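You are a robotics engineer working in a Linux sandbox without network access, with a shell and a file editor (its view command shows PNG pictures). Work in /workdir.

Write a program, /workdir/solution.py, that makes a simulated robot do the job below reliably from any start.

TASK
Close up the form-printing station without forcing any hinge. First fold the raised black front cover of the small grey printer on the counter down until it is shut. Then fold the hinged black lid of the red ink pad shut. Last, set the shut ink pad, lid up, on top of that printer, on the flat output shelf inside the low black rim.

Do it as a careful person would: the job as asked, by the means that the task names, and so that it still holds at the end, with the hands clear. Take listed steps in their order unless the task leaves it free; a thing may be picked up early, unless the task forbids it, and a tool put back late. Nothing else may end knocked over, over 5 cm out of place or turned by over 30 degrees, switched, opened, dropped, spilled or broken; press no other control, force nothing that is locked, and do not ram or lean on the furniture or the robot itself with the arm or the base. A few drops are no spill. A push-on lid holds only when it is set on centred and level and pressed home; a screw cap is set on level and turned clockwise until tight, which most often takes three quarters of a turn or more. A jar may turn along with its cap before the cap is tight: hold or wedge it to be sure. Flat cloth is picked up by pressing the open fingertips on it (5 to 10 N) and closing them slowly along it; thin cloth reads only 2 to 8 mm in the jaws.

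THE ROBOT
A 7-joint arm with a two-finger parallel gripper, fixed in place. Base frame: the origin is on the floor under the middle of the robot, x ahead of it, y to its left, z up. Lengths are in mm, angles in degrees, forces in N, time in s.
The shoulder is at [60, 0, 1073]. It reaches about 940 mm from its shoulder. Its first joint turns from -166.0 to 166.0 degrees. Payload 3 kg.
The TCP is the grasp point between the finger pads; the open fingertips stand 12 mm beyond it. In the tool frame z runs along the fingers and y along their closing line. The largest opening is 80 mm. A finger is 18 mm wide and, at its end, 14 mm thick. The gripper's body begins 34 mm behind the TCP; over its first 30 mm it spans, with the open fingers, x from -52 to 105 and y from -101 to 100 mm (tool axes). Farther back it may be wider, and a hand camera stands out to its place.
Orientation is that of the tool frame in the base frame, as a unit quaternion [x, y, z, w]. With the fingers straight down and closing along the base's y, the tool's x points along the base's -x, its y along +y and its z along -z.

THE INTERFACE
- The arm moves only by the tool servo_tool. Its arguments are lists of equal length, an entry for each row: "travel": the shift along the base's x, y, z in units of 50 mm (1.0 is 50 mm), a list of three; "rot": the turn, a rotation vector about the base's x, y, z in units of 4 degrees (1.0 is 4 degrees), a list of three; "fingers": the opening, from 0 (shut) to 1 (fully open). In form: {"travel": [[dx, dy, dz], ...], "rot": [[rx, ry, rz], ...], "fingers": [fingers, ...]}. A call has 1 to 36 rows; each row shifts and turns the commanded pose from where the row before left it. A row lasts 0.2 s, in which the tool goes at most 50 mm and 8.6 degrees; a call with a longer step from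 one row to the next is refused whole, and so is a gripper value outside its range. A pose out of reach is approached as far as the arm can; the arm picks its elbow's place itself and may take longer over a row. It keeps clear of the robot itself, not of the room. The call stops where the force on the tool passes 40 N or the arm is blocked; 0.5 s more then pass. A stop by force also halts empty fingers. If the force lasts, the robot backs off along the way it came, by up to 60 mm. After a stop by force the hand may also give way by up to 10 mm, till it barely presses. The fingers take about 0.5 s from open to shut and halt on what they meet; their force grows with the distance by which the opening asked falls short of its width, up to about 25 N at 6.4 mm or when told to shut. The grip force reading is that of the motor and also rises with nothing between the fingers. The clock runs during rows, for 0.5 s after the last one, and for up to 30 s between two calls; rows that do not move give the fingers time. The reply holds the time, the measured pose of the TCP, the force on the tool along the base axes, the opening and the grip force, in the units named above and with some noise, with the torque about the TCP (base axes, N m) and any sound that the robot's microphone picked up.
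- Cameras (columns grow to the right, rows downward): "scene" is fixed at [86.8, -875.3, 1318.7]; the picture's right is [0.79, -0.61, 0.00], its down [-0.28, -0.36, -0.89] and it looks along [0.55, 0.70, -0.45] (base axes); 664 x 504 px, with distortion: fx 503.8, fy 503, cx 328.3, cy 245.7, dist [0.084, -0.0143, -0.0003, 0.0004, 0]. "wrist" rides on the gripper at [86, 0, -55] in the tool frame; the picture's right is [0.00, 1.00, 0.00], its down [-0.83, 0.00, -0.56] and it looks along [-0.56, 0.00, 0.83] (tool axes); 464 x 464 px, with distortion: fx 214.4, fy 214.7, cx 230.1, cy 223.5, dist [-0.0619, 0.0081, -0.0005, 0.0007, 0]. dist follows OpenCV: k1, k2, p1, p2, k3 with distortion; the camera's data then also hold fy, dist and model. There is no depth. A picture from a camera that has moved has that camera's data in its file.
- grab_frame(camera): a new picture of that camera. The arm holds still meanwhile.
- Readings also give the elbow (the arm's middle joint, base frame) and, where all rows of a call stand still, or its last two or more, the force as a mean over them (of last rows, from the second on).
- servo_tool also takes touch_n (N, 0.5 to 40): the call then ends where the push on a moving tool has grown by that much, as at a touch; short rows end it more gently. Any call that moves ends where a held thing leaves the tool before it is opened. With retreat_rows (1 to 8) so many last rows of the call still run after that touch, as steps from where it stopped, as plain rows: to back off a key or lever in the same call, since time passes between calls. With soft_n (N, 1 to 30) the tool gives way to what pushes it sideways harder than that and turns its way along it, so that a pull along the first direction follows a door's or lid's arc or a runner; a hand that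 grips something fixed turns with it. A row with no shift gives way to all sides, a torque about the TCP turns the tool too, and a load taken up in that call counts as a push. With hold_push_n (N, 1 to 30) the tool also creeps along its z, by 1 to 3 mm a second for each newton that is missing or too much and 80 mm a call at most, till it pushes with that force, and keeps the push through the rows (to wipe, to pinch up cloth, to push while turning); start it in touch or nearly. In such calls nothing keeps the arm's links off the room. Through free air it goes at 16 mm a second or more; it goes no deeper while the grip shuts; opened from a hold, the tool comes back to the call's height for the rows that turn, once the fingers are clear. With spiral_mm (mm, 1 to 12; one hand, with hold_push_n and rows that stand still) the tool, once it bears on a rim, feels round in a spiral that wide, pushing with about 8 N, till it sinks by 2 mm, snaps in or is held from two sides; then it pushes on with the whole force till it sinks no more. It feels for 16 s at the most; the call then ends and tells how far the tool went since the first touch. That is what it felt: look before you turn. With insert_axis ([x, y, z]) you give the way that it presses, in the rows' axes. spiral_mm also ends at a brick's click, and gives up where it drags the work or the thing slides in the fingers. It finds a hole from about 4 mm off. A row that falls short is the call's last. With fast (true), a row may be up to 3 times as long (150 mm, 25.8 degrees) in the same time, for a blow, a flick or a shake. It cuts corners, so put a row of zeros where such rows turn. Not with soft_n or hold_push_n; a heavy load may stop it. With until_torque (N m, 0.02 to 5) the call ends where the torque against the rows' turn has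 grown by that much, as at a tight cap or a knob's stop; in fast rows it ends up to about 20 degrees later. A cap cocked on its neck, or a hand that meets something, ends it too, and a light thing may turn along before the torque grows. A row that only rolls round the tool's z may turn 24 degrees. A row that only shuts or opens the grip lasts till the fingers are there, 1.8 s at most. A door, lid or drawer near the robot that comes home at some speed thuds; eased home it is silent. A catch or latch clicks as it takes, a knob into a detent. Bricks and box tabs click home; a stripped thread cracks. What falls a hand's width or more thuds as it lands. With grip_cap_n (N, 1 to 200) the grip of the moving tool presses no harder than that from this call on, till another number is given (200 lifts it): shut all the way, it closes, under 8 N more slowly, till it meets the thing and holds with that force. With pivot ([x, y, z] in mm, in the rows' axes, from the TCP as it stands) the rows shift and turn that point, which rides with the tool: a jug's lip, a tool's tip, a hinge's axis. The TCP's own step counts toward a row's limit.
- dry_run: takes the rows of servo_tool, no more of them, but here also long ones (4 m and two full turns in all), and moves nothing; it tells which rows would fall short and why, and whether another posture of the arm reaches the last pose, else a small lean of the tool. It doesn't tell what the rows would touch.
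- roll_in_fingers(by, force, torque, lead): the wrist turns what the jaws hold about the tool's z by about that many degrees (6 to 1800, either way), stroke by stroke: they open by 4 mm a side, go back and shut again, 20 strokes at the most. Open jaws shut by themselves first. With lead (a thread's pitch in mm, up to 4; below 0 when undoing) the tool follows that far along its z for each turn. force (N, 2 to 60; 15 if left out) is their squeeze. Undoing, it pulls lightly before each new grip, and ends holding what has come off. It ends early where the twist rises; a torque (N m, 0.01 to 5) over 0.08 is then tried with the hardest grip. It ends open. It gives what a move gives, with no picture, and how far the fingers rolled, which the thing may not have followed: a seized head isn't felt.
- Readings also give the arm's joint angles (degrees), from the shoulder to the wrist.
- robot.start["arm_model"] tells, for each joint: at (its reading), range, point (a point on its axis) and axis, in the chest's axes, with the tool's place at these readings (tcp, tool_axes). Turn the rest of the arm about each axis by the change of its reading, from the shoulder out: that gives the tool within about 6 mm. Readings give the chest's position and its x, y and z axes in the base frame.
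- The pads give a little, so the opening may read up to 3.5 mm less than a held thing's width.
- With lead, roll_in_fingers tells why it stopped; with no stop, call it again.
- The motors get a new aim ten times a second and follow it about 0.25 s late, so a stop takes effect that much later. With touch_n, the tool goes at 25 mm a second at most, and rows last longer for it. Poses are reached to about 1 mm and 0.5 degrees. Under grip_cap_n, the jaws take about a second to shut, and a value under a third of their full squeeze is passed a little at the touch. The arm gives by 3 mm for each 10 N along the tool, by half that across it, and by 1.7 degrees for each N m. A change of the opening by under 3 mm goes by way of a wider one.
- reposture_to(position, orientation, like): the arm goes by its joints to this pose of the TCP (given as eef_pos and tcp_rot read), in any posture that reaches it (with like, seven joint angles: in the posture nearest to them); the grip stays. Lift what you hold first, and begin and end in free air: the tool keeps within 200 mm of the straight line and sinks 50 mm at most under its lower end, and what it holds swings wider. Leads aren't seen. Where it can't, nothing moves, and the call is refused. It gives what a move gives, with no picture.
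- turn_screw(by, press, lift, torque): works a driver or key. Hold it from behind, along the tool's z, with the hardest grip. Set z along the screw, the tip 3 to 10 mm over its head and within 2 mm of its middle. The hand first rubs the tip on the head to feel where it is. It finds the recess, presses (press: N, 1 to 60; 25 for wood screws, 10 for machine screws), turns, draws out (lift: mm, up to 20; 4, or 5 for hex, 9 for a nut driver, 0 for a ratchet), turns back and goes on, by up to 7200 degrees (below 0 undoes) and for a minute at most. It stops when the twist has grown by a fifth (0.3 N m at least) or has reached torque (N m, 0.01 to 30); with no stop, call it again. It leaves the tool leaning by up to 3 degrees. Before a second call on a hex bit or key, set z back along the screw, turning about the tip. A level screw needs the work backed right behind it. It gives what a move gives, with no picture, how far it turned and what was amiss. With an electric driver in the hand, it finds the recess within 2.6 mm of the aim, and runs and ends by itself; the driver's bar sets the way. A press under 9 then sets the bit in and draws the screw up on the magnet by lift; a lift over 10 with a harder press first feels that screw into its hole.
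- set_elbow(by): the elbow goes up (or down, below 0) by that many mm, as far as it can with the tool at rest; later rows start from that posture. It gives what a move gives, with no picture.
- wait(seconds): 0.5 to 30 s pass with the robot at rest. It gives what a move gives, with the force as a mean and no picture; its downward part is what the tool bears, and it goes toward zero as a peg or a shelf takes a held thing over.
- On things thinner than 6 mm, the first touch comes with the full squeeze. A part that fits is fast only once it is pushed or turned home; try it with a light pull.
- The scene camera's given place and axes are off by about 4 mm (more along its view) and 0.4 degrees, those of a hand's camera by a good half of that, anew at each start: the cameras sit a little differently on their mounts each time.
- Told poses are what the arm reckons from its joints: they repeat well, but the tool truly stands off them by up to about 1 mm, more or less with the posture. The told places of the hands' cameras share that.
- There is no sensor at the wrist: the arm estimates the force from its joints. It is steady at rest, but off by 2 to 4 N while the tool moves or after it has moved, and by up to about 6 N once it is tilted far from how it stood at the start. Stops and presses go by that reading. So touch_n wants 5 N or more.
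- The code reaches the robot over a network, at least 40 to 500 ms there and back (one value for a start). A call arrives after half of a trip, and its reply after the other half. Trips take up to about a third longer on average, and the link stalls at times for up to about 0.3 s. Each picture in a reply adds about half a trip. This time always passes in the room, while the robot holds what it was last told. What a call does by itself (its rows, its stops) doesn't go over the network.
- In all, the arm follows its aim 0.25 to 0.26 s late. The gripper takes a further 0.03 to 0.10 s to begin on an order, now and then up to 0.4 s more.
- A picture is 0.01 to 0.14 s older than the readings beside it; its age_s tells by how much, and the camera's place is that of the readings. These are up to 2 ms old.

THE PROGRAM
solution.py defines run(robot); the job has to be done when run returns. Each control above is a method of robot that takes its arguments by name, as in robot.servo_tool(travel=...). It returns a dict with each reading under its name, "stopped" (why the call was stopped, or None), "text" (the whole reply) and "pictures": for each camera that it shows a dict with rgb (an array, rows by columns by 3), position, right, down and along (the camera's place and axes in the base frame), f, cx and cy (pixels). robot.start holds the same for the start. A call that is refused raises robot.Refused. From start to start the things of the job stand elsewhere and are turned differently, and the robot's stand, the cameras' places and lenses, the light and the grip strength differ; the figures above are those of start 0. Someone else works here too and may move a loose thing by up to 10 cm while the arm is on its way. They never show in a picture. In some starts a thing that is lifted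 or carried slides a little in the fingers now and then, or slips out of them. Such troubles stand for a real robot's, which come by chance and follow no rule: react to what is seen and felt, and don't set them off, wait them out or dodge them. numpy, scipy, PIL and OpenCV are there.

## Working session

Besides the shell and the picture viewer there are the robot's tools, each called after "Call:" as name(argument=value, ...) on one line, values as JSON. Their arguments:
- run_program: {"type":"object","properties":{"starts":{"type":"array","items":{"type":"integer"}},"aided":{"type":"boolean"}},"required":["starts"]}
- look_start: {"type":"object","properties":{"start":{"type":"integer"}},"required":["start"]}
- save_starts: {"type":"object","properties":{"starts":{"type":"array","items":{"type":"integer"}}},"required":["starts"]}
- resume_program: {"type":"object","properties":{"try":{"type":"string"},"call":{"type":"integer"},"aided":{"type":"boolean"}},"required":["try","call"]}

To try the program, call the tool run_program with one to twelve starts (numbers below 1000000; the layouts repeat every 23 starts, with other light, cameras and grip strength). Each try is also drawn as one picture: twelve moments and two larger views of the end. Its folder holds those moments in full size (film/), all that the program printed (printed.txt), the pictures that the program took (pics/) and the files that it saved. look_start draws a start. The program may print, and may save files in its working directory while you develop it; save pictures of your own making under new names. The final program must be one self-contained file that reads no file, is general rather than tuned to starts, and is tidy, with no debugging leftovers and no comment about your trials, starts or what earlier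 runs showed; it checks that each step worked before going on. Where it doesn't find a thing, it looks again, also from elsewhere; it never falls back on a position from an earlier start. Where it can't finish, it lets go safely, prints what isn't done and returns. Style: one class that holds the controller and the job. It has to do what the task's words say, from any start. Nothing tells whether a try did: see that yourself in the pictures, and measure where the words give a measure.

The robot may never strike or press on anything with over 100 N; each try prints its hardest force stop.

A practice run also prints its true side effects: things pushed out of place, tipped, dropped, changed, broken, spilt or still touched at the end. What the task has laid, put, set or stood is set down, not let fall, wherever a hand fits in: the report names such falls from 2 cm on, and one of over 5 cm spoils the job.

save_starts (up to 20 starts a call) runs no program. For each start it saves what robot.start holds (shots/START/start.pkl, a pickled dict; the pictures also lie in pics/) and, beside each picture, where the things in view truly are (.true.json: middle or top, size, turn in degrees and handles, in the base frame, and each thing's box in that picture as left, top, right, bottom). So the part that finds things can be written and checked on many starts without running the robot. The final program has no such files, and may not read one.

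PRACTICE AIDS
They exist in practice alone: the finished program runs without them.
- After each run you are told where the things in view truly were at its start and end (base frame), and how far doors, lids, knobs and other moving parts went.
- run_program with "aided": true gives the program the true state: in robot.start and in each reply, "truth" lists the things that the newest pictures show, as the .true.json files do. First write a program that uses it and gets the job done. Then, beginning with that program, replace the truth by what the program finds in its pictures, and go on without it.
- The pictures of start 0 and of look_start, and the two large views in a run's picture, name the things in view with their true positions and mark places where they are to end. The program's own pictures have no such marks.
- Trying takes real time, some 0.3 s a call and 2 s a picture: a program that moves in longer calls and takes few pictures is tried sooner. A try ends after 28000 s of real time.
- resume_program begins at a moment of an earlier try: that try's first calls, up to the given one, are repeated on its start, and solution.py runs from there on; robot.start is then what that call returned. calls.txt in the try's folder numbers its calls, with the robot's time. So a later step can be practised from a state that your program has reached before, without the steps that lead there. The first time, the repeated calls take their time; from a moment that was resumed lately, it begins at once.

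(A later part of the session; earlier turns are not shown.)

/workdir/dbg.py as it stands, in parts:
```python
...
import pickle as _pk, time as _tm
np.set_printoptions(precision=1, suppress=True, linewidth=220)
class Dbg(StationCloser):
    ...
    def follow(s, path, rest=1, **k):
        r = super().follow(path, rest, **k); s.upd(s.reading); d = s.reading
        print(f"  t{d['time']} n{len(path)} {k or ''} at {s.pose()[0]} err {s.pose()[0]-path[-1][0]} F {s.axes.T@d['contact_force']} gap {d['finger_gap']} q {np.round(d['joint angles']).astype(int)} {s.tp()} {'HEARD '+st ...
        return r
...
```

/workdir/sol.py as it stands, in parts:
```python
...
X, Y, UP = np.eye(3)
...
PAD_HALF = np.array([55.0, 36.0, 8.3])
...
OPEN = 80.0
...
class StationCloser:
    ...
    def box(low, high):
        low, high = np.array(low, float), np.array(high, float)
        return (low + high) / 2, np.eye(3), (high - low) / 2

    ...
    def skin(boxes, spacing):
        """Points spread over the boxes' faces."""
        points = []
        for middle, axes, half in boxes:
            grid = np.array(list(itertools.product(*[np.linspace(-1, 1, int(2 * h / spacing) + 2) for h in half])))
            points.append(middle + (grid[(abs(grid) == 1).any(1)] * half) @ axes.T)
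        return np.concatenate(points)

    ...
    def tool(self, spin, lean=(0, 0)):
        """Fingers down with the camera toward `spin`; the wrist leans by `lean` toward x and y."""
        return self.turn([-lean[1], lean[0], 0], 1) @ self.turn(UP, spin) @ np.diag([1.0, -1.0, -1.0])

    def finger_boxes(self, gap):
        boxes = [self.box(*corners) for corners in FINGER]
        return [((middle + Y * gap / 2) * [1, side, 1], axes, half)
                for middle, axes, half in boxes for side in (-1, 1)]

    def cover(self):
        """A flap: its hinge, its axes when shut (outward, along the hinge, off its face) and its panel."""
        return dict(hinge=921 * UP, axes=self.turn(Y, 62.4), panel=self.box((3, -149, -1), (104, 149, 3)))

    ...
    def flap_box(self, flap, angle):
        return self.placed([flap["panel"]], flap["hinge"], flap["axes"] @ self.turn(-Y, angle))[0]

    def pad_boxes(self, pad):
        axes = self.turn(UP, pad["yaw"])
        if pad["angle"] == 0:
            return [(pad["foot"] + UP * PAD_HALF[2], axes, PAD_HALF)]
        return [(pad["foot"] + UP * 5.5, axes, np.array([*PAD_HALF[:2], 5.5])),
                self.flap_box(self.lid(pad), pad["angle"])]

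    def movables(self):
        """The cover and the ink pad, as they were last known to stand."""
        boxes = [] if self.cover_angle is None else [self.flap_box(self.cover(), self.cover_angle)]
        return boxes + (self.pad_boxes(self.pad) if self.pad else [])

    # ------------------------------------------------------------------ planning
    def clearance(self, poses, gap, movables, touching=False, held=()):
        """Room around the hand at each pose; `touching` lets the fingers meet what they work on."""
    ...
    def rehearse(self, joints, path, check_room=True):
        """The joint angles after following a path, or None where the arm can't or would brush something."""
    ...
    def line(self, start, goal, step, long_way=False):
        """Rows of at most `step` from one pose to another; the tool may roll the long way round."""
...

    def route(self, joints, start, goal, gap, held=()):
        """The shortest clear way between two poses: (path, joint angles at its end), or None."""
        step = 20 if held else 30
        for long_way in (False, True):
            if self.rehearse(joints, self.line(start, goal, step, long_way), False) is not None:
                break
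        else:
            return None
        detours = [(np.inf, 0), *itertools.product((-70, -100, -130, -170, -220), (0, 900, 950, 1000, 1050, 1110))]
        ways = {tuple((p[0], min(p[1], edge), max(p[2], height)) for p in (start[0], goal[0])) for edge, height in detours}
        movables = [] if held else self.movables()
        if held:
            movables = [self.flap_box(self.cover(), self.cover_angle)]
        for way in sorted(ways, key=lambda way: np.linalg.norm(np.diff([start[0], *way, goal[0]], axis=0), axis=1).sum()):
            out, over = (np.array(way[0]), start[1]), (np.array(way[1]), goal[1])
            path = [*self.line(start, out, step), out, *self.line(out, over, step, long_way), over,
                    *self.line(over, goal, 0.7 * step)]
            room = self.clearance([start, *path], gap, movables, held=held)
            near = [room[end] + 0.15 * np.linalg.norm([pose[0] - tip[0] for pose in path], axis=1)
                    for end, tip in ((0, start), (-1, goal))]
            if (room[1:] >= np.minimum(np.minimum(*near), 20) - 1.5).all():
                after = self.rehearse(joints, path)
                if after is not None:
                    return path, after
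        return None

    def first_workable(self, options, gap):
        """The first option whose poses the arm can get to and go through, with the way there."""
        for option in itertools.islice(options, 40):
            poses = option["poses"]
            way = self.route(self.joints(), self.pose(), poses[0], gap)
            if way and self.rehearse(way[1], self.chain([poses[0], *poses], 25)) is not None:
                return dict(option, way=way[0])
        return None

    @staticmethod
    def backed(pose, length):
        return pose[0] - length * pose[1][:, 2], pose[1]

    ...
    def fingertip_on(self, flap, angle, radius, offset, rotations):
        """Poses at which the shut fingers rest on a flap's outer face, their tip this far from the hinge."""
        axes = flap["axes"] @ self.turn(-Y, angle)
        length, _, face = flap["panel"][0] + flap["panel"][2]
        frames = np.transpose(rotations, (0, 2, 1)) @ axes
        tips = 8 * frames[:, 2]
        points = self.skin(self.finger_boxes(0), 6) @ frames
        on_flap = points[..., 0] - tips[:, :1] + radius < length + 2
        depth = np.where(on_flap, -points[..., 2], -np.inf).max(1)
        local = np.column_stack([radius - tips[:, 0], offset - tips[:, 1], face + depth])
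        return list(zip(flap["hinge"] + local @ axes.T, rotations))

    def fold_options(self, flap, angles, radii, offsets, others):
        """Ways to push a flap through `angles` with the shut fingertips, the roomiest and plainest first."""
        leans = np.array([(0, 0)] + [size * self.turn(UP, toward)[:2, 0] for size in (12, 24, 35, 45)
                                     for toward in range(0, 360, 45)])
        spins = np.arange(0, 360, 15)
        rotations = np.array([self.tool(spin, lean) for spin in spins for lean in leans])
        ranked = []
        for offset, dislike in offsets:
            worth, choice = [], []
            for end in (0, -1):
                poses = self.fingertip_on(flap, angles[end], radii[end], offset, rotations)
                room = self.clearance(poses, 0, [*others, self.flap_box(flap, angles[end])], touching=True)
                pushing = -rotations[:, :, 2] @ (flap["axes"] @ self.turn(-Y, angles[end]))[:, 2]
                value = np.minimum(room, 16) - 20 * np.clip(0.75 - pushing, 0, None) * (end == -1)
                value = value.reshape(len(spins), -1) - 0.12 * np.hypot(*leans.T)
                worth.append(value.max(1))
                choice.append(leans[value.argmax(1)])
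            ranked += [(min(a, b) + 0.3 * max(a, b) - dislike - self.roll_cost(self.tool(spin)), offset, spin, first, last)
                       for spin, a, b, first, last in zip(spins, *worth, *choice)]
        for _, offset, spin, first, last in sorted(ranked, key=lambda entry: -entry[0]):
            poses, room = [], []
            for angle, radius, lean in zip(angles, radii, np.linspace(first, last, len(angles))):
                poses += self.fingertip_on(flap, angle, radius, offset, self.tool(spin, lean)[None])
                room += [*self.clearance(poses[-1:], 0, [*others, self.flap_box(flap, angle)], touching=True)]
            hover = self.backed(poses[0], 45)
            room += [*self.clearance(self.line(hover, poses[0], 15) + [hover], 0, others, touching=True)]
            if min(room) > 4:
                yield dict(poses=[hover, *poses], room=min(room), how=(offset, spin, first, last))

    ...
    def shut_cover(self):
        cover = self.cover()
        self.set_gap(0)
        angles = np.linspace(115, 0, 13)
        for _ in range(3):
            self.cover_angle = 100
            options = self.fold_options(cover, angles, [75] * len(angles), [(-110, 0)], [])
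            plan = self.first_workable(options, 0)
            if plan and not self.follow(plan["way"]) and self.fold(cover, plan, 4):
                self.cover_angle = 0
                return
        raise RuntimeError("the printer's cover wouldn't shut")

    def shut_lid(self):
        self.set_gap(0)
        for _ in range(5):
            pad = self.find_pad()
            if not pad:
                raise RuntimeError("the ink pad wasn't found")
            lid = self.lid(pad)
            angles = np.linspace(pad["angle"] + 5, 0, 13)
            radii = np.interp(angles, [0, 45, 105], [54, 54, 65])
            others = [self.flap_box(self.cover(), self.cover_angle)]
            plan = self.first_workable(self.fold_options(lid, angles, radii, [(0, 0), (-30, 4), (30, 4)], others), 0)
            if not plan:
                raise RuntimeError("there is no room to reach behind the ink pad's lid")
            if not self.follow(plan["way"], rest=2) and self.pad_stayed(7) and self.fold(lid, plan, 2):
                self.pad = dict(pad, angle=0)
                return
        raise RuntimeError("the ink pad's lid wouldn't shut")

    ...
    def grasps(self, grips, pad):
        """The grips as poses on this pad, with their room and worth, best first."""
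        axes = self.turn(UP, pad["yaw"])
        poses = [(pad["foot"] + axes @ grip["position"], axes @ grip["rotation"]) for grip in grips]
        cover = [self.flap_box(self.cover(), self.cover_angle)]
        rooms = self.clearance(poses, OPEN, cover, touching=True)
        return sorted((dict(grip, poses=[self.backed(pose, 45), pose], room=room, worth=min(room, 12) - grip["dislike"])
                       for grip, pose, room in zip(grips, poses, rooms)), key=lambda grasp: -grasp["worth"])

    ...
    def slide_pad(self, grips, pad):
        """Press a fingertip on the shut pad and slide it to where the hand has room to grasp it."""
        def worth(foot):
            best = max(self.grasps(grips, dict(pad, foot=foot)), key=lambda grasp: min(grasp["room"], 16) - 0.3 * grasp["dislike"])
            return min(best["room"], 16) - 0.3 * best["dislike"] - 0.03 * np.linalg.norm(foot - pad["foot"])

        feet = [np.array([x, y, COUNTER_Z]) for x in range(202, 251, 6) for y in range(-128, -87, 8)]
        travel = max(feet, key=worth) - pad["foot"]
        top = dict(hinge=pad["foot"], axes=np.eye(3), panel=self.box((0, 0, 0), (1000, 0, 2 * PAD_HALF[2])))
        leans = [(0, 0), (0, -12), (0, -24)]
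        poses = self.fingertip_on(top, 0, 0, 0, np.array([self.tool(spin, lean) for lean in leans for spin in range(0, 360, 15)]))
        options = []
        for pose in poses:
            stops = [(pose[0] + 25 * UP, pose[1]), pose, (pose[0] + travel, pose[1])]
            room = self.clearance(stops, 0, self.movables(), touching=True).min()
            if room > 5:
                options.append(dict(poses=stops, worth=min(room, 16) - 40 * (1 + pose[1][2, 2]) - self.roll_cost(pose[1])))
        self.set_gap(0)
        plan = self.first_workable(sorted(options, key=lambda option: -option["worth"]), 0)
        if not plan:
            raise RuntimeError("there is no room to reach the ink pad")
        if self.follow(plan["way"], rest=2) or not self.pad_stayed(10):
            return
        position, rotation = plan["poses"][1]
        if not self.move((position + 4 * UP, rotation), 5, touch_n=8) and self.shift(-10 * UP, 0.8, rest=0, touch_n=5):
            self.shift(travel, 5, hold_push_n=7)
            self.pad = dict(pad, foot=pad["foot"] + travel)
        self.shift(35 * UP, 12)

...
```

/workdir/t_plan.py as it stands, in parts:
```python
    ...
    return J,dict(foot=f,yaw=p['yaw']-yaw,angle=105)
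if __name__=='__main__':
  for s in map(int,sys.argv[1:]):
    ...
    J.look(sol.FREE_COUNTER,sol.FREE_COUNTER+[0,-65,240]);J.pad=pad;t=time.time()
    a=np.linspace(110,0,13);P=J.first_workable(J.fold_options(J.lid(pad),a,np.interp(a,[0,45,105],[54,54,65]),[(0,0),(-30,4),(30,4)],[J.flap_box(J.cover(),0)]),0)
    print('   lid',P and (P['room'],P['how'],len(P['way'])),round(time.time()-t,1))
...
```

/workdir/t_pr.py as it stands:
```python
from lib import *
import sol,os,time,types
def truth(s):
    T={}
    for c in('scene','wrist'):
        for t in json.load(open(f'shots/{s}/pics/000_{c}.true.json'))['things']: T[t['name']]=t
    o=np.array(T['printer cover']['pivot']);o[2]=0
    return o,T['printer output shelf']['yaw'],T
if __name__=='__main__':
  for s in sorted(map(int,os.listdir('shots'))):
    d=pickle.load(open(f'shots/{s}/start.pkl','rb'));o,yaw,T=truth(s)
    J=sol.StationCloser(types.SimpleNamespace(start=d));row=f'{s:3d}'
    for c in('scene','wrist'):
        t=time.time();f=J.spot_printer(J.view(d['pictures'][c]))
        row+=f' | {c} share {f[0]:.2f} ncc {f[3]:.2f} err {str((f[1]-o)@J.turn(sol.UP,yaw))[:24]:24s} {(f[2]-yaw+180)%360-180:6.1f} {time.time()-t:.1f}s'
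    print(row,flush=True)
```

View /workdir/v/a.png

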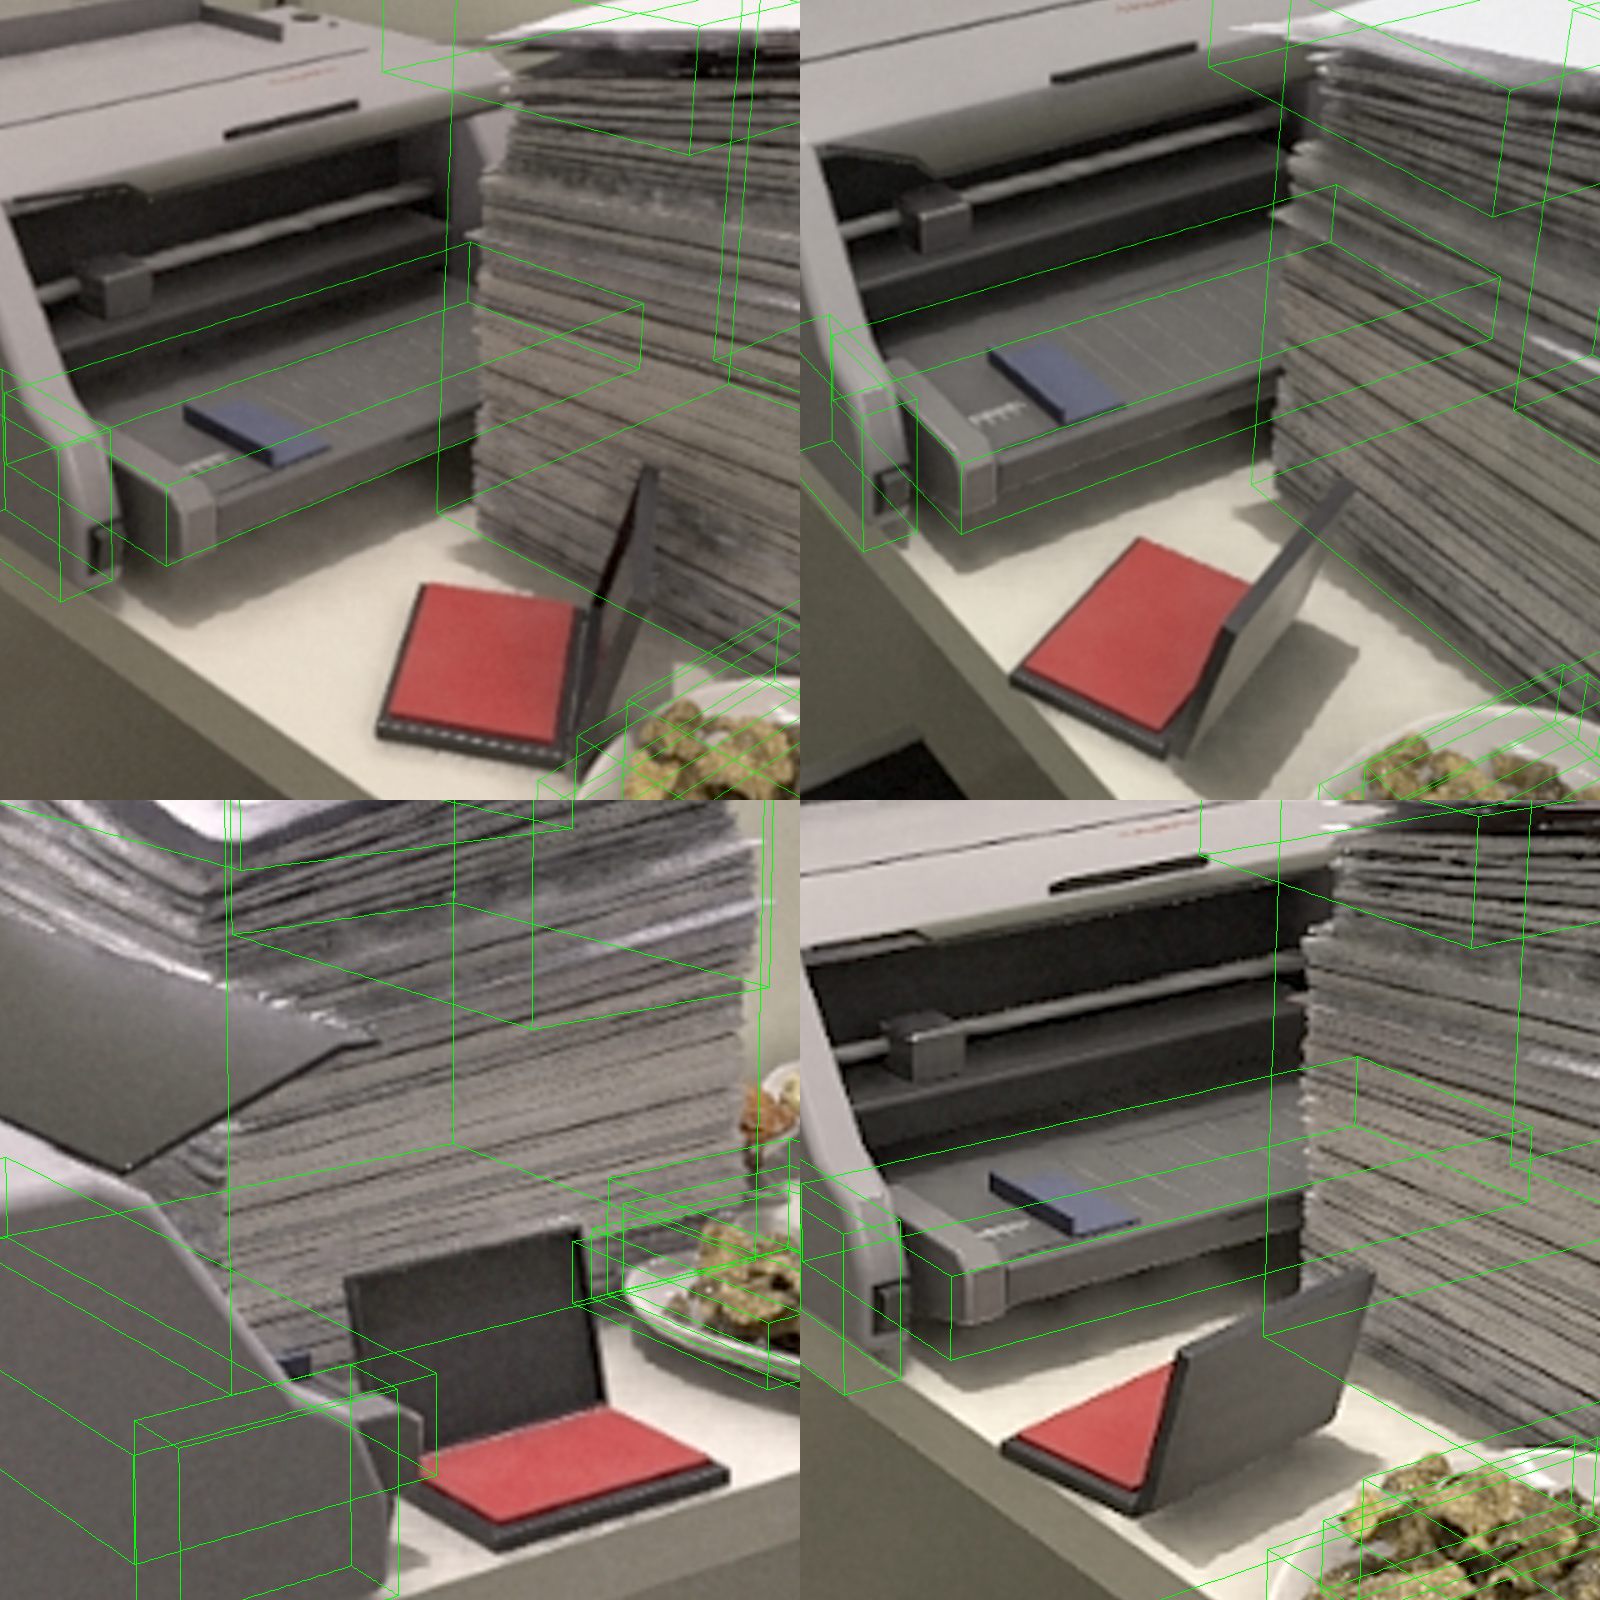

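```bash
cd /workdir && export OMP_NUM_THREADS=1 OPENBLAS_NUM_THREADS=1 && python - <<'E'
s=open('sol.py').read()
a=s.index("    def route(self");b=s.index("    def first_workable")
s=s[:a]+'''    def route(self, joints, start, goal, gap, held=()):
        """The shortest clear way between two poses: (path, joint angles at its end), or None."""
        step = 20 if held else 30
        for long_way in (False, True):
            if self.rehearse(joints, self.line(start, goal, step, long_way), False) is not None:
                break
        else:
            return None
        edges, heights = (np.inf, -70, -100, -130, -170, -220), (0, 900, 950, 1000, 1050, 1110)
        ways = {tuple((x, min(y, edge), z + share * max(height - z, 0))
                      for (x, y, z), share in ((start[0], rise), (start[0], 1), (goal[0], 1), (goal[0], fall)))
                for edge, height, rise, fall in itertools.product(edges, heights, (0.15, 1), (0.15, 1))}
        boxes = self.cover_boxes() + ([] if held else self.pad_boxes(self.pad))
        ends = self.clearance([start, goal], gap, boxes, held=held)
        legs = {}

        def leg(*corners):
            """The rows between two corners if they keep their distance; corners are (place, which end's turn)."""
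            if corners not in legs:
                first, last = ((np.array(place), (start, goal)[end][1]) for place, end in corners)
                rolls = corners[0][1] != corners[1][1]
                rows = self.line(first, last, step if rolls else 0.7 * step, long_way and rolls)
                away = np.linalg.norm(np.array([row[0] for row in rows])[:, None] - [start[0], goal[0]], axis=2)
                wanted = np.minimum((ends + 0.12 * away).min(1), 18) - 2
                legs[corners] = rows if (self.clearance(rows, gap, boxes, held=held) >= wanted).all() else None
            return legs[corners]

        for way in sorted(ways, key=lambda way: np.linalg.norm(np.diff([start[0], *way, goal[0]], axis=0), axis=1).sum()):
            corners = list(zip([tuple(start[0]), *way, tuple(goal[0])], (0, 0, 0, 1, 1, 1)))
            pairs = [pair for pair in zip(corners, corners[1:]) if pair[0] != pair[1]]
            if all(leg(*pair) for pair in pairs):
                path = [row for pair in pairs for row in leg(*pair) + leg(*pair)[-1:]]
                after = self.rehearse(joints, path)
                if after is not None:
                    return path, after
        return None

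'''+s[b:]
s=s.replace('''    def pad_boxes(self, pad):
        axes''','''    def cover_boxes(self):
        return [] if self.cover_angle is None else [self.flap_box(self.cover(), self.cover_angle)]

    def pad_boxes(self, pad):
        if not pad:
            return []
        axes''')
s=s.replace('''        boxes = [] if self.cover_angle is None else [self.flap_box(self.cover(), self.cover_angle)]
        return boxes + (self.pad_boxes(self.pad) if self.pad else [])
''','''        return self.cover_boxes() + self.pad_boxes(self.pad)
''')
s=s.replace('''        """Poses at which the shut fingers rest on a flap's outer face, their tip this far from the hinge."""''','''        """Poses at which the shut fingers rest on a flap's outer face, their tip coming this near the hinge."""''')
s=s.replace('''        tips = 8 * frames[:, 2]
        points = self.skin(self.finger_boxes(0), 6) @ frames
        on_flap = points[..., 0] - tips[:, :1] + radius < length + 2
        depth = np.where(on_flap, -points[..., 2], -np.inf).max(1)
        local = np.column_stack([radius - tips[:, 0], offset - tips[:, 1], face + depth])
''','''        points = self.skin(self.finger_boxes(0), 6)
        outward = radius - (points[points[:, 2] > 11] @ frames)[..., 0].min(1)
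        points = points @ frames
        depth = np.where(points[..., 0] + outward[:, None] < length + 1, -points[..., 2], -np.inf).max(1)
        local = np.column_stack([outward, offset - 10 * frames[:, 2, 1], face + depth])
''')
s=s.replace("[54, 54, 65]","[44, 46, 64]").replace('pad["angle"] + 5, 0, 13','pad["angle"] + 4, 0, 13').replace("[75] * len(angles)","[66] * len(angles)")
s=s.replace('''                room = self.clearance(poses, 0, [*others, self.flap_box(flap, angles[end])], touching=True)
''','''                room = self.clearance(poses, 0, [*others, self.flap_box(flap, angles[end])], touching=True)
                if end == 0:
                    room = np.minimum(room, self.clearance([self.backed(pose, 35) for pose in poses], 0, others))
''').replace("hover = self.backed(poses[0], 45)","hover = self.backed(poses[0], 35)")
s=s.replace("others = [self.flap_box(self.cover(), self.cover_angle)]\n            plan = self.first_workable(self.fold_options(lid, angles, radii, [(0, 0), (-30, 4), (30, 4)], others), 0)","offsets = [(0, 0), (-30, 4), (30, 4)]\n            plan = self.first_workable(self.fold_options(lid, angles, radii, offsets, self.cover_boxes()), 0)")
s=s.replace('''        cover = [self.flap_box(self.cover(), self.cover_angle)]
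        rooms = self.clearance(poses, OPEN, cover, touching=True)''','''        rooms = self.clearance(poses, OPEN, self.cover_boxes(), touching=True)''')
s=s.replace('''        top = dict(hinge=pad["foot"], axes=np.eye(3), panel=self.box((0, 0, 0), (1000, 0, 2 * PAD_HALF[2])))
        leans = [(0, 0), (0, -12), (0, -24)]
        poses = self.fingertip_on(top, 0, 0, 0, np.array([self.tool(spin, lean) for lean in leans for spin in range(0, 360, 15)]))
        options = []
        for pose in poses:
''','''        tip = self.skin(self.finger_boxes(0), 30)
        options = []
        for lean, spin in itertools.product((0, -12, -24), range(0, 360, 15)):
            rotation = self.tool(spin, (0, lean))
            points = tip @ rotation.T
            pose = (pad["foot"] + 2 * PAD_HALF[2] * UP - points[points[:, 2] < points[:, 2].min() + 1].mean(0), rotation)
''')
open('sol.py','w').write(s)
t=open('t_plan.py').read()
t=t.replace("np.linspace(110,0,13)","np.linspace(109,0,13)").replace("[54,54,65]","[44,46,64]").replace("[75]*13","[66]*13")
t=t.replace("if __name__","np.set_printoptions(legacy='1.25')\nif __name__")
open('t_plan.py','w').write(t)
E
(python t_plan.py 0 1 2 3 4 5 6 7 8 9 10 11 > a.txt 2>&1 &  python t_plan.py 12 13 14 15 16 17 18 19 20 21 22 > b.txt 2>&1; wait); cat a.txt b.txt | grep -v cover | sed 's/array//g'
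```

```text
0 [216.4 -79.2 760. ] -46.0 survey True
   lid (8.714264, (0, 255, ([ -0., -35.]), ([ 8.5, -8.5])), 23) 1.7
   grasp 294 (9.1, ([20. ,  0. , 14.2]), [-0.09, 0.0, -1.0], ([-127.,    0.,  931.]), 25) 0.5
1 [ 226. -109.  760.] 10.0 survey True
   lid (16.151924, (-30, 255, ([ -0., -35.]), ([12.,  0.])), 19) 1.6
   grasp 20 (15.0, ([ 0. ,  0. , 16.1]), [0.5, 0.0, -0.87], ([-127.,  -48.,  931.]), 45) 0.2
2 [201. -87. 760.] -67.0 survey True
   lid (19.19513, (0, 285, ([ -0., -24.]), ([12.,  0.])), 20) 1.7
   grasp 8 None 0.0
   slid [ 202. -112.  760.] 0.2
   grasp (7.4, ([20.,  0., 16.]), [-0.42, 0.0, -0.91], ([-127.,  -48.,  931.]), 16) 7.442067
3 [230.5 -90.5 760. ] 168.0 survey True
   lid (14.519623, (0, 300, ([0., 0.]), ([ -0., -24.])), 23) 1.8
   grasp 76 None 0.1
   slid [ 220. -112.  760.] 0.8
   grasp (18.6, ([ 0. ,  0. , 16.1]), [0.5, 0.0, -0.87], ([-127.,    0.,  931.]), 35) 18.576612
4 [ 202.9 -105.4  760. ] -66.0 survey True
   lid (15.956693, (0, 255, ([ -0., -12.]), ([12.,  0.])), 21) 1.7
   grasp 166 (6.7, ([20.,  0., 16.]), [-0.42, 0.0, -0.91], ([-127.,    0.,  931.]), 22) 0.3
5 [ 227.  -125.2  760. ] 174.0 survey True
   lid (7.549951, (0, 225, ([0., 0.]), ([0., 0.])), 13) 1.6
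   grasp 56 (14.1, ([ 0. ,  0. , 16.1]), [0.5, 0.0, -0.87], ([-127.,  -25.,  931.]), 6) 0.3
6 [ 253. -122.  760.] -93.0 survey True
   lid (6.4714966, (0, 165, ([ -0., -12.]), ([0., 0.])), 5) 1.7
   grasp 174 None 0.2
   slid [ 232. -128.  760.] 1.8
   grasp (8.7, ([ 0. ,  0. , 15.7]), [-0.34, 0.0, -0.94], ([-127.,    0.,  931.]), 19) 9.091705
7 [229.1 -77.8 760. ] -56.0 survey True
   lid (13.9023695, (0, 270, ([ -0., -35.]), ([ 8.5, -8.5])), 21) 1.7
   grasp 210 (5.1, ([-20.,   0.,  16.]), [-0.42, 0.0, -0.91], ([-127.,    0.,  931.]), 23) 0.5
8 [232. -76. 760.] 91.0 survey True
   lid (15.933427, (0, 270, ([ 8.5, -8.5]), ([-8.5, -8.5])), 20) 1.7
   grasp 130 None 0.2
   slid [ 232. -128.  760.] 1.4
   grasp (5.9, ([ 0.,  0., 16.]), [0.42, 0.0, -0.91], ([-127.,    0.,  931.]), 10) 8.681101
9 [223.4 -97.6 760. ] 116.0 survey True
   lid (14.02604, (0, 300, ([0., 0.]), ([ -0., -12.])), 23) 1.7
   grasp 76 None 0.1
   slid [ 202. -128.  760.] 0.9
   grasp (14.6, ([-20. ,   0. ,  14.8]), [0.17, 0.0, -0.98], ([-127.,  -48.,  931.]), 14) 14.624374
10 [220. -88. 760.] 106.0 survey True
   lid (12.750121, (0, 210, ([ 17., -17.]), ([ -0., -24.])), 10) 1.7
   grasp 290 None 0.4
   slid [ 202. -128.  760.] 3.2
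   grasp (11.4, ([-20. ,   0. ,  15.7]), [0.34, 0.0, -0.94], ([-127.,    0.,  931.]), 8) 11.400231
11 [212.1 -94.8 760. ] 167.0 survey True
   lid (16.266972, (0, 240, ([0., 0.]), ([ -0., -24.])), 15) 1.7
   grasp 76 (6.2, ([-20. ,   0. ,  16.1]), [0.5, 0.0, -0.87], ([-127.,    0.,  931.]), 5) 0.3
12 [221. -94. 760.] 1.0 survey True
   lid (4.8488464, (-30, 270, ([ -0., -35.]), ([12.,  0.])), 22) 1.7
   grasp 174 None 0.2
   slid [ 220. -112.  760.] 2.1
   grasp (14.9, ([ 0. ,  0. , 15.7]), [-0.34, 0.0, -0.94], ([-127.,    0.,  931.]), 8) 16.019669
13 [ 202. -110.  760.] -79.0 survey True
   lid (19.40094, (0, 270, ([0., 0.]), ([12.,  0.])), 23) 2.0
   grasp 290 None 0.5
   slid [ 202. -128.  760.] 3.5
   grasp (7.8, ([20.,  0., 16.]), [-0.42, 0.0, -0.91], ([-127.,    0.,  931.]), 20) 11.286194
14 [222.7 -87.  760. ] 155.0 survey True
   lid (14.630288, (-30, 240, ([0., 0.]), ([-8.5, -8.5])), 15) 2.0
   grasp 84 (6.1, ([-20.,   0.,  16.]), [0.42, 0.0, -0.91], ([-127.,    0.,  931.]), 5) 0.3
15 [229.8 -57.3 760. ] 164.0 survey True
   lid (18.114393, (-30, 255, ([0., 0.]), ([-17., -17.])), 17) 1.8
   grasp 84 None 0.1
   slid [ 220. -112.  760.] 0.9
   grasp (18.4, ([ 0. ,  0. , 16.1]), [0.5, 0.0, -0.87], ([-127.,    0.,  931.]), 35) 20.016678
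16 [220.6 -90.5 760. ] -172.0 survey True
   lid (14.280523, (0, 240, ([0., 0.]), ([ -0., -24.])), 15) 1.7
   grasp 56 None 0.1
   slid [ 232. -112.  760.] 0.7
   grasp (17.6, ([ 0. ,  0. , 16.1]), [-0.5, 0.0, -0.87], ([-127.,  -25.,  931.]), 5) 17.842041
17 [ 198. -126.  760.] -1.0 survey True
   lid (17.740128, (0, 255, ([ -0., -24.]), ([12.,  0.])), 20) 2.0
   grasp 70 (30.0, ([ 0.,  0., 16.]), [-0.42, 0.0, -0.91], ([-127.,  -25.,  931.]), 6) 0.3
18 [212.8 -91.2 760. ] 85.0 survey True
   lid (9.485107, (0, 270, ([12.,  0.]), ([0., 0.])), 22) 1.7
   grasp 84 None 0.1
   slid [ 232. -128.  760.] 1.0
   grasp (8.0, ([ 0. ,  0. , 16.1]), [0.5, 0.0, -0.87], ([-127.,    0.,  931.]), 9) 8.148515
19 [190.9 -91.9 760. ] -109.0 survey True
   lid (21.394487, (0, 255, ([0., 0.]), ([ 17., -17.])), 17) 1.6
   grasp 84 None 0.1
   slid [ 238. -104.  760.] 1.0
   grasp (8.1, ([ 0. ,  0. , 15.3]), [-0.26, 0.0, -0.97], ([-127.,  -48.,  931.]), 21) 8.134644
20 [ 214.3 -116.7  760. ] 63.0 survey True
   lid (13.189119, (0, 240, ([ 17., -17.]), ([0., 0.])), 16) 2.0
   grasp 84 None 0.1
   slid [ 244. -120.  760.] 0.9
   grasp (9.9, ([-20. ,   0. ,  14.8]), [0.17, 0.0, -0.98], ([-127.,  -48.,  931.]), 41) 9.861328
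21 [ 204. -128.  760.] -180.0 survey True
   lid (15.286124, (0, 165, ([0., 0.]), ([ -0., -12.])), 6) 1.7
   grasp 76 (29.1, ([ 0. ,  0. , 16.1]), [0.5, 0.0, -0.87], ([-127.,    0.,  931.]), 6) 0.3
22 [ 214. -123.  760.] 160.0 survey True
   lid (12.651414, (0, 165, ([0., 0.]), ([ -0., -12.])), 6) 1.7
   grasp 290 (19.6, ([ 0. ,  0. , 14.2]), [0.09, -0.0, -1.0], ([-127.,    0.,  931.]), 28) 0.9
```

```bash
cd /workdir && python - <<'E'
d=open('dbg.py').read()
d=d.replace("np.set_printoptions(precision=1, suppress=True, linewidth=220)","np.set_printoptions(precision=1, suppress=True, linewidth=220, legacy='1.25')\nimport builtins as _b\n_log=open('log.txt','w')\ndef _p(*a): _b.print(*a,file=_log,flush=True)")
d=d.replace("print(f\"  t","_p(f\"  t").replace("print('","_p('")
open('dbg.py','w').write(d)
E
cat sol.py dbg.py > solution.py; grep -n "print" dbg.py | cut -c1-120
```

```text
5:np.set_printoptions(precision=1, suppress=True, linewidth=220, legacy='1.25')
8:def _p(*a): _b.print(*a,file=_log,flush=True)
18:        return f"TRUE pad {s.axes.T@(np.array(p['centre'])-s.origin)} yaw {(p['yaw']-yaw+180)%360-180:.0f} tilt {p['t
30:        c = s.T.get('printer cover'); sh = s.T.get('printer output shelf')
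32:    def spot_printer(s,*a):
33:        r=super().spot_printer(*a);_p('spot_printer',r);return r
```

Call:
run_program(starts=[0,2,12], aided=true)

```text
start 0: the program ran to its end; ended at 92 s after 26 calls; force stops 0; side effects: none; picture: runs/007_start0/film.png
truly, at the start (base frame, mm): printer cover middle [652.0, -411.0, 937.0], turned to 80.0 degrees (shut 0.0, open 135.0); ink pad lid middle [479.0, -521.0, 802.0], turned to 105.1 degrees (shut 0.0, open 178.0); ink pad middle [480.0, -469.0, 766.0], turned 179.0 degrees; printer output shelf top [785.0, -276.0, 931.0], turned -135.0 degrees; printer power switch middle [510.0, -319.0, 789.0], turned to -12.0 degrees (shut -12.0, open 12.0); paper guide middle [578.0, -376.0, 813.0], slid to 0.0 (shut 0.0, open 34.0)
truly, at the end (base frame, mm): printer cover middle [672.0, -391.0, 871.0], turned to -0.0 degrees (shut 0.0, open 135.0); ink pad lid middle [484.0, -474.0, 781.0], turned to 150.6 degrees (shut 0.0, open 178.0); ink pad middle [485.0, -403.0, 766.0], turned 179.0 degrees; printer output shelf top [785.0, -276.0, 931.0], turned -135.0 degrees; fish skin crisp middle [357.0, -527.0, 798.0], turned 162.0 degrees; fish skin crisp middle [390.0, -538.0, 797.0], turned 160.0 degrees; fish skin crisp middle [371.0, -538.0, 790.0], turned 153.0 degrees; fish skin crisp middle [369.0, -560.0, 802.0], turned 143.0 degrees; fish skin crisp middle [335.0, -521.0, 781.0], turned 174.0 degrees; fish skin crisp middle [345.0, -544.0, 789.0], turned 143.0 degrees; fish skin crisp middle [315.0, -540.0, 793.0], turned 117.0 degrees; fish skin crisp middle [343.0, -561.0, 797.0], turned 167.0 degrees; fish skin crisp middle [397.0, -561.0, 792.0], turned 166.0 degrees;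 fish skin crisp middle [331.0, -527.0, 774.0], turned 146.0 degrees; fish skin crisp middle [361.0, -562.0, 790.0], turned 151.0 degrees; fish skin crisp middle [351.0, -578.0, 803.0], turned 162.0 degrees
truly, parts that move: printer cover turns from 0 (shut) to 135 (open) degrees: 80 at the start, -0 to 80 on the way, -0 at the end; ink pad lid turns from 0 (shut) to 178 (open) degrees: 105.1 at the start, 105.1 to 150.6 on the way, 150.6 at the end; printer power switch turns from -12 (shut) to 12 (open) degrees: -12 at the start, -12 to -12 on the way, -12 at the end; paper guide slides from 0 (shut) to 34 (open) mm: 0 at the start, 0 to 0 on the way, 0 at the end; print key slides from 0 (shut) to 2 (open) mm: -0 at the start, -0 to -0 on the way, -0 at the end
Stopped: there is no room to reach behind the ink pad's lid. Not done: shut the ink pad; set the ink pad on the shelf.

start 2: the program ran to its end; ended at 200 s after 68 calls; force stops 0; side effects: none; picture: runs/007_start2/film.png
truly, at the start (base frame, mm): printer cover middle [320.0, -802.0, 937.0], turned to 80.0 degrees (shut 0.0, open 135.0); ink pad lid middle [125.0, -733.0, 802.0], turned to 105.1 degrees (shut 0.0, open 178.0); ink pad middle [173.0, -713.0, 766.0], turned 113.0 degrees; printer output shelf top [510.0, -800.0, 931.0], turned -180.0 degrees; copy key middle [770.0, -360.0, 986.0], slid to -0.0 (shut 0.0, open 2.0)
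truly, at the end (base frame, mm): printer cover middle [348.0, -802.0, 871.0], turned to -0.0 degrees (shut 0.0, open 135.0); ink pad lid middle [174.0, -688.0, 774.0], turned to -0.0 degrees (shut 0.0, open 178.0); ink pad middle [174.0, -688.0, 766.0], turned 112.0 degrees; printer output shelf top [510.0, -800.0, 931.0], turned 180.0 degrees; fish skin crisp middle [30.0, -675.0, 798.0], turned 117.0 degrees; fish skin crisp middle [19.0, -655.0, 781.0], turned 129.0 degrees; fish skin crisp middle [-9.0, -655.0, 793.0], turned 72.0 degrees; fish skin crisp middle [-14.0, -627.0, 781.0], turned 133.0 degrees; fish skin crisp middle [-22.0, -619.0, 784.0], turned 126.0 degrees; fish skin crisp middle [9.0, -678.0, 789.0], turned 98.0 degrees; fish skin crisp middle [11.0, -657.0, 774.0], turned 101.0 degrees; fish skin crisp middle [31.0, -693.0, 790.0], turned 108.0 degrees; fish skin crisp middle [-4.0, -689.0, 797.0], turned 122.0 degrees; fish skin crisp middle [46.0, -706.0, 797.0], turned 115.0 degrees; fish skin crisp middle [-24.0, -658.0, 784.0], turned 88.0 degrees; fish skin crisp middle [15.0, -706.0, 802.0], turned 98.0 degrees
truly, parts that move: printer cover turns from 0 (shut) to 135 (open) degrees: 80 at the start, -0 to 80 on the way, -0 at the end; ink pad lid turns from 0 (shut) to 178 (open) degrees: 105.1 at the start, -0 to 105.1 on the way, -0 at the end; copy key slides from 0 (shut) to 2 (open) mm: -0 at the start, -0 to -0 on the way, -0 at the end; paper guide slides from 0 (shut) to 34 (open) mm: 0 at the start, 0 to 0 on the way, 0 at the end; printer power switch turns from -12 (shut) to 12 (open) degrees: -12 at the start, -12 to -12 on the way, -12 at the end; print key slides from 0 (shut) to 2 (open) mm: -0 at the start, -0 to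 -0 on the way, -0 at the end
Stopped: there is no room to reach the ink pad. Not done: set the ink pad on the shelf.

start 12: the program ran to its end; ended at 118 s after 32 calls; force stops 0; side effects: none; picture: runs/007_start12/film.png
truly, at the start (base frame, mm): printer cover middle [752.0, 270.0, 937.0], turned to 80.0 degrees (shut 0.0, open 135.0); ink pad lid middle [708.0, 104.0, 802.0], turned to 105.1 degrees (shut 0.0, open 178.0); ink pad middle [656.0, 103.0, 766.0], turned -89.0 degrees; printer output shelf top [750.0, 460.0, 931.0], turned -90.0 degrees
truly, at the end (base frame, mm): printer cover middle [752.0, 298.0, 871.0], turned to -0.0 degrees (shut 0.0, open 135.0); ink pad lid middle [708.0, 104.0, 802.0], turned to 105.1 degrees (shut 0.0, open 178.0); ink pad middle [656.0, 103.0, 766.0], turned -89.0 degrees; paper guide middle [674.0, 242.0, 813.0], slid to 0.0 (shut 0.0, open 34.0); fish skin crisp middle [656.0, -5.0, 797.0], turned -155.0 degrees; fish skin crisp middle [677.0, -16.0, 792.0], turned -149.0 degrees; fish skin crisp middle [715.0, -12.0, 775.0], turned 140.0 degrees; fish skin crisp middle [674.0, -11.0, 779.0], turned -179.0 degrees; fish skin crisp middle [643.0, -19.0, 790.0], turned -162.0 degrees; printer power switch middle [586.0, 235.0, 789.0], turned to -12.0 degrees (shut -12.0, open 12.0); fish skin crisp middle [625.0, -20.0, 798.0], turned -153.0 degrees; fish skin crisp middle [656.0, -35.0, 802.0], turned -172.0 degrees; fish skin crisp middle [700.0, -33.0, 782.0], turned -170.0 degrees; fish skin crisp middle [694.0, -40.0, 774.0], turned -157.0 degrees; fish skin crisp middle [689.0, -47.0, 790.0], turned -163.0 degrees; fish skin crisp middle [725.0, -47.0, 788.0], turned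 146.0 degrees
truly, parts that move: printer cover turns from 0 (shut) to 135 (open) degrees: 80 at the start, -0 to 80 on the way, -0 at the end; ink pad lid turns from 0 (shut) to 178 (open) degrees: 105.1 at the start, 105.1 to 105.1 on the way, 105.1 at the end; paper guide slides from 0 (shut) to 34 (open) mm: 0 at the start, 0 to 0 on the way, 0 at the end; printer power switch turns from -12 (shut) to 12 (open) degrees: -12 at the start, -12 to -12 on the way, -12 at the end; print key slides from 0 (shut) to 2 (open) mm: -0 at the start, -0 to -0 on the way, -0 at the end
Stopped: the ink pad's lid wouldn't shut. Not done: shut the ink pad; set the ink pad on the shelf.
```

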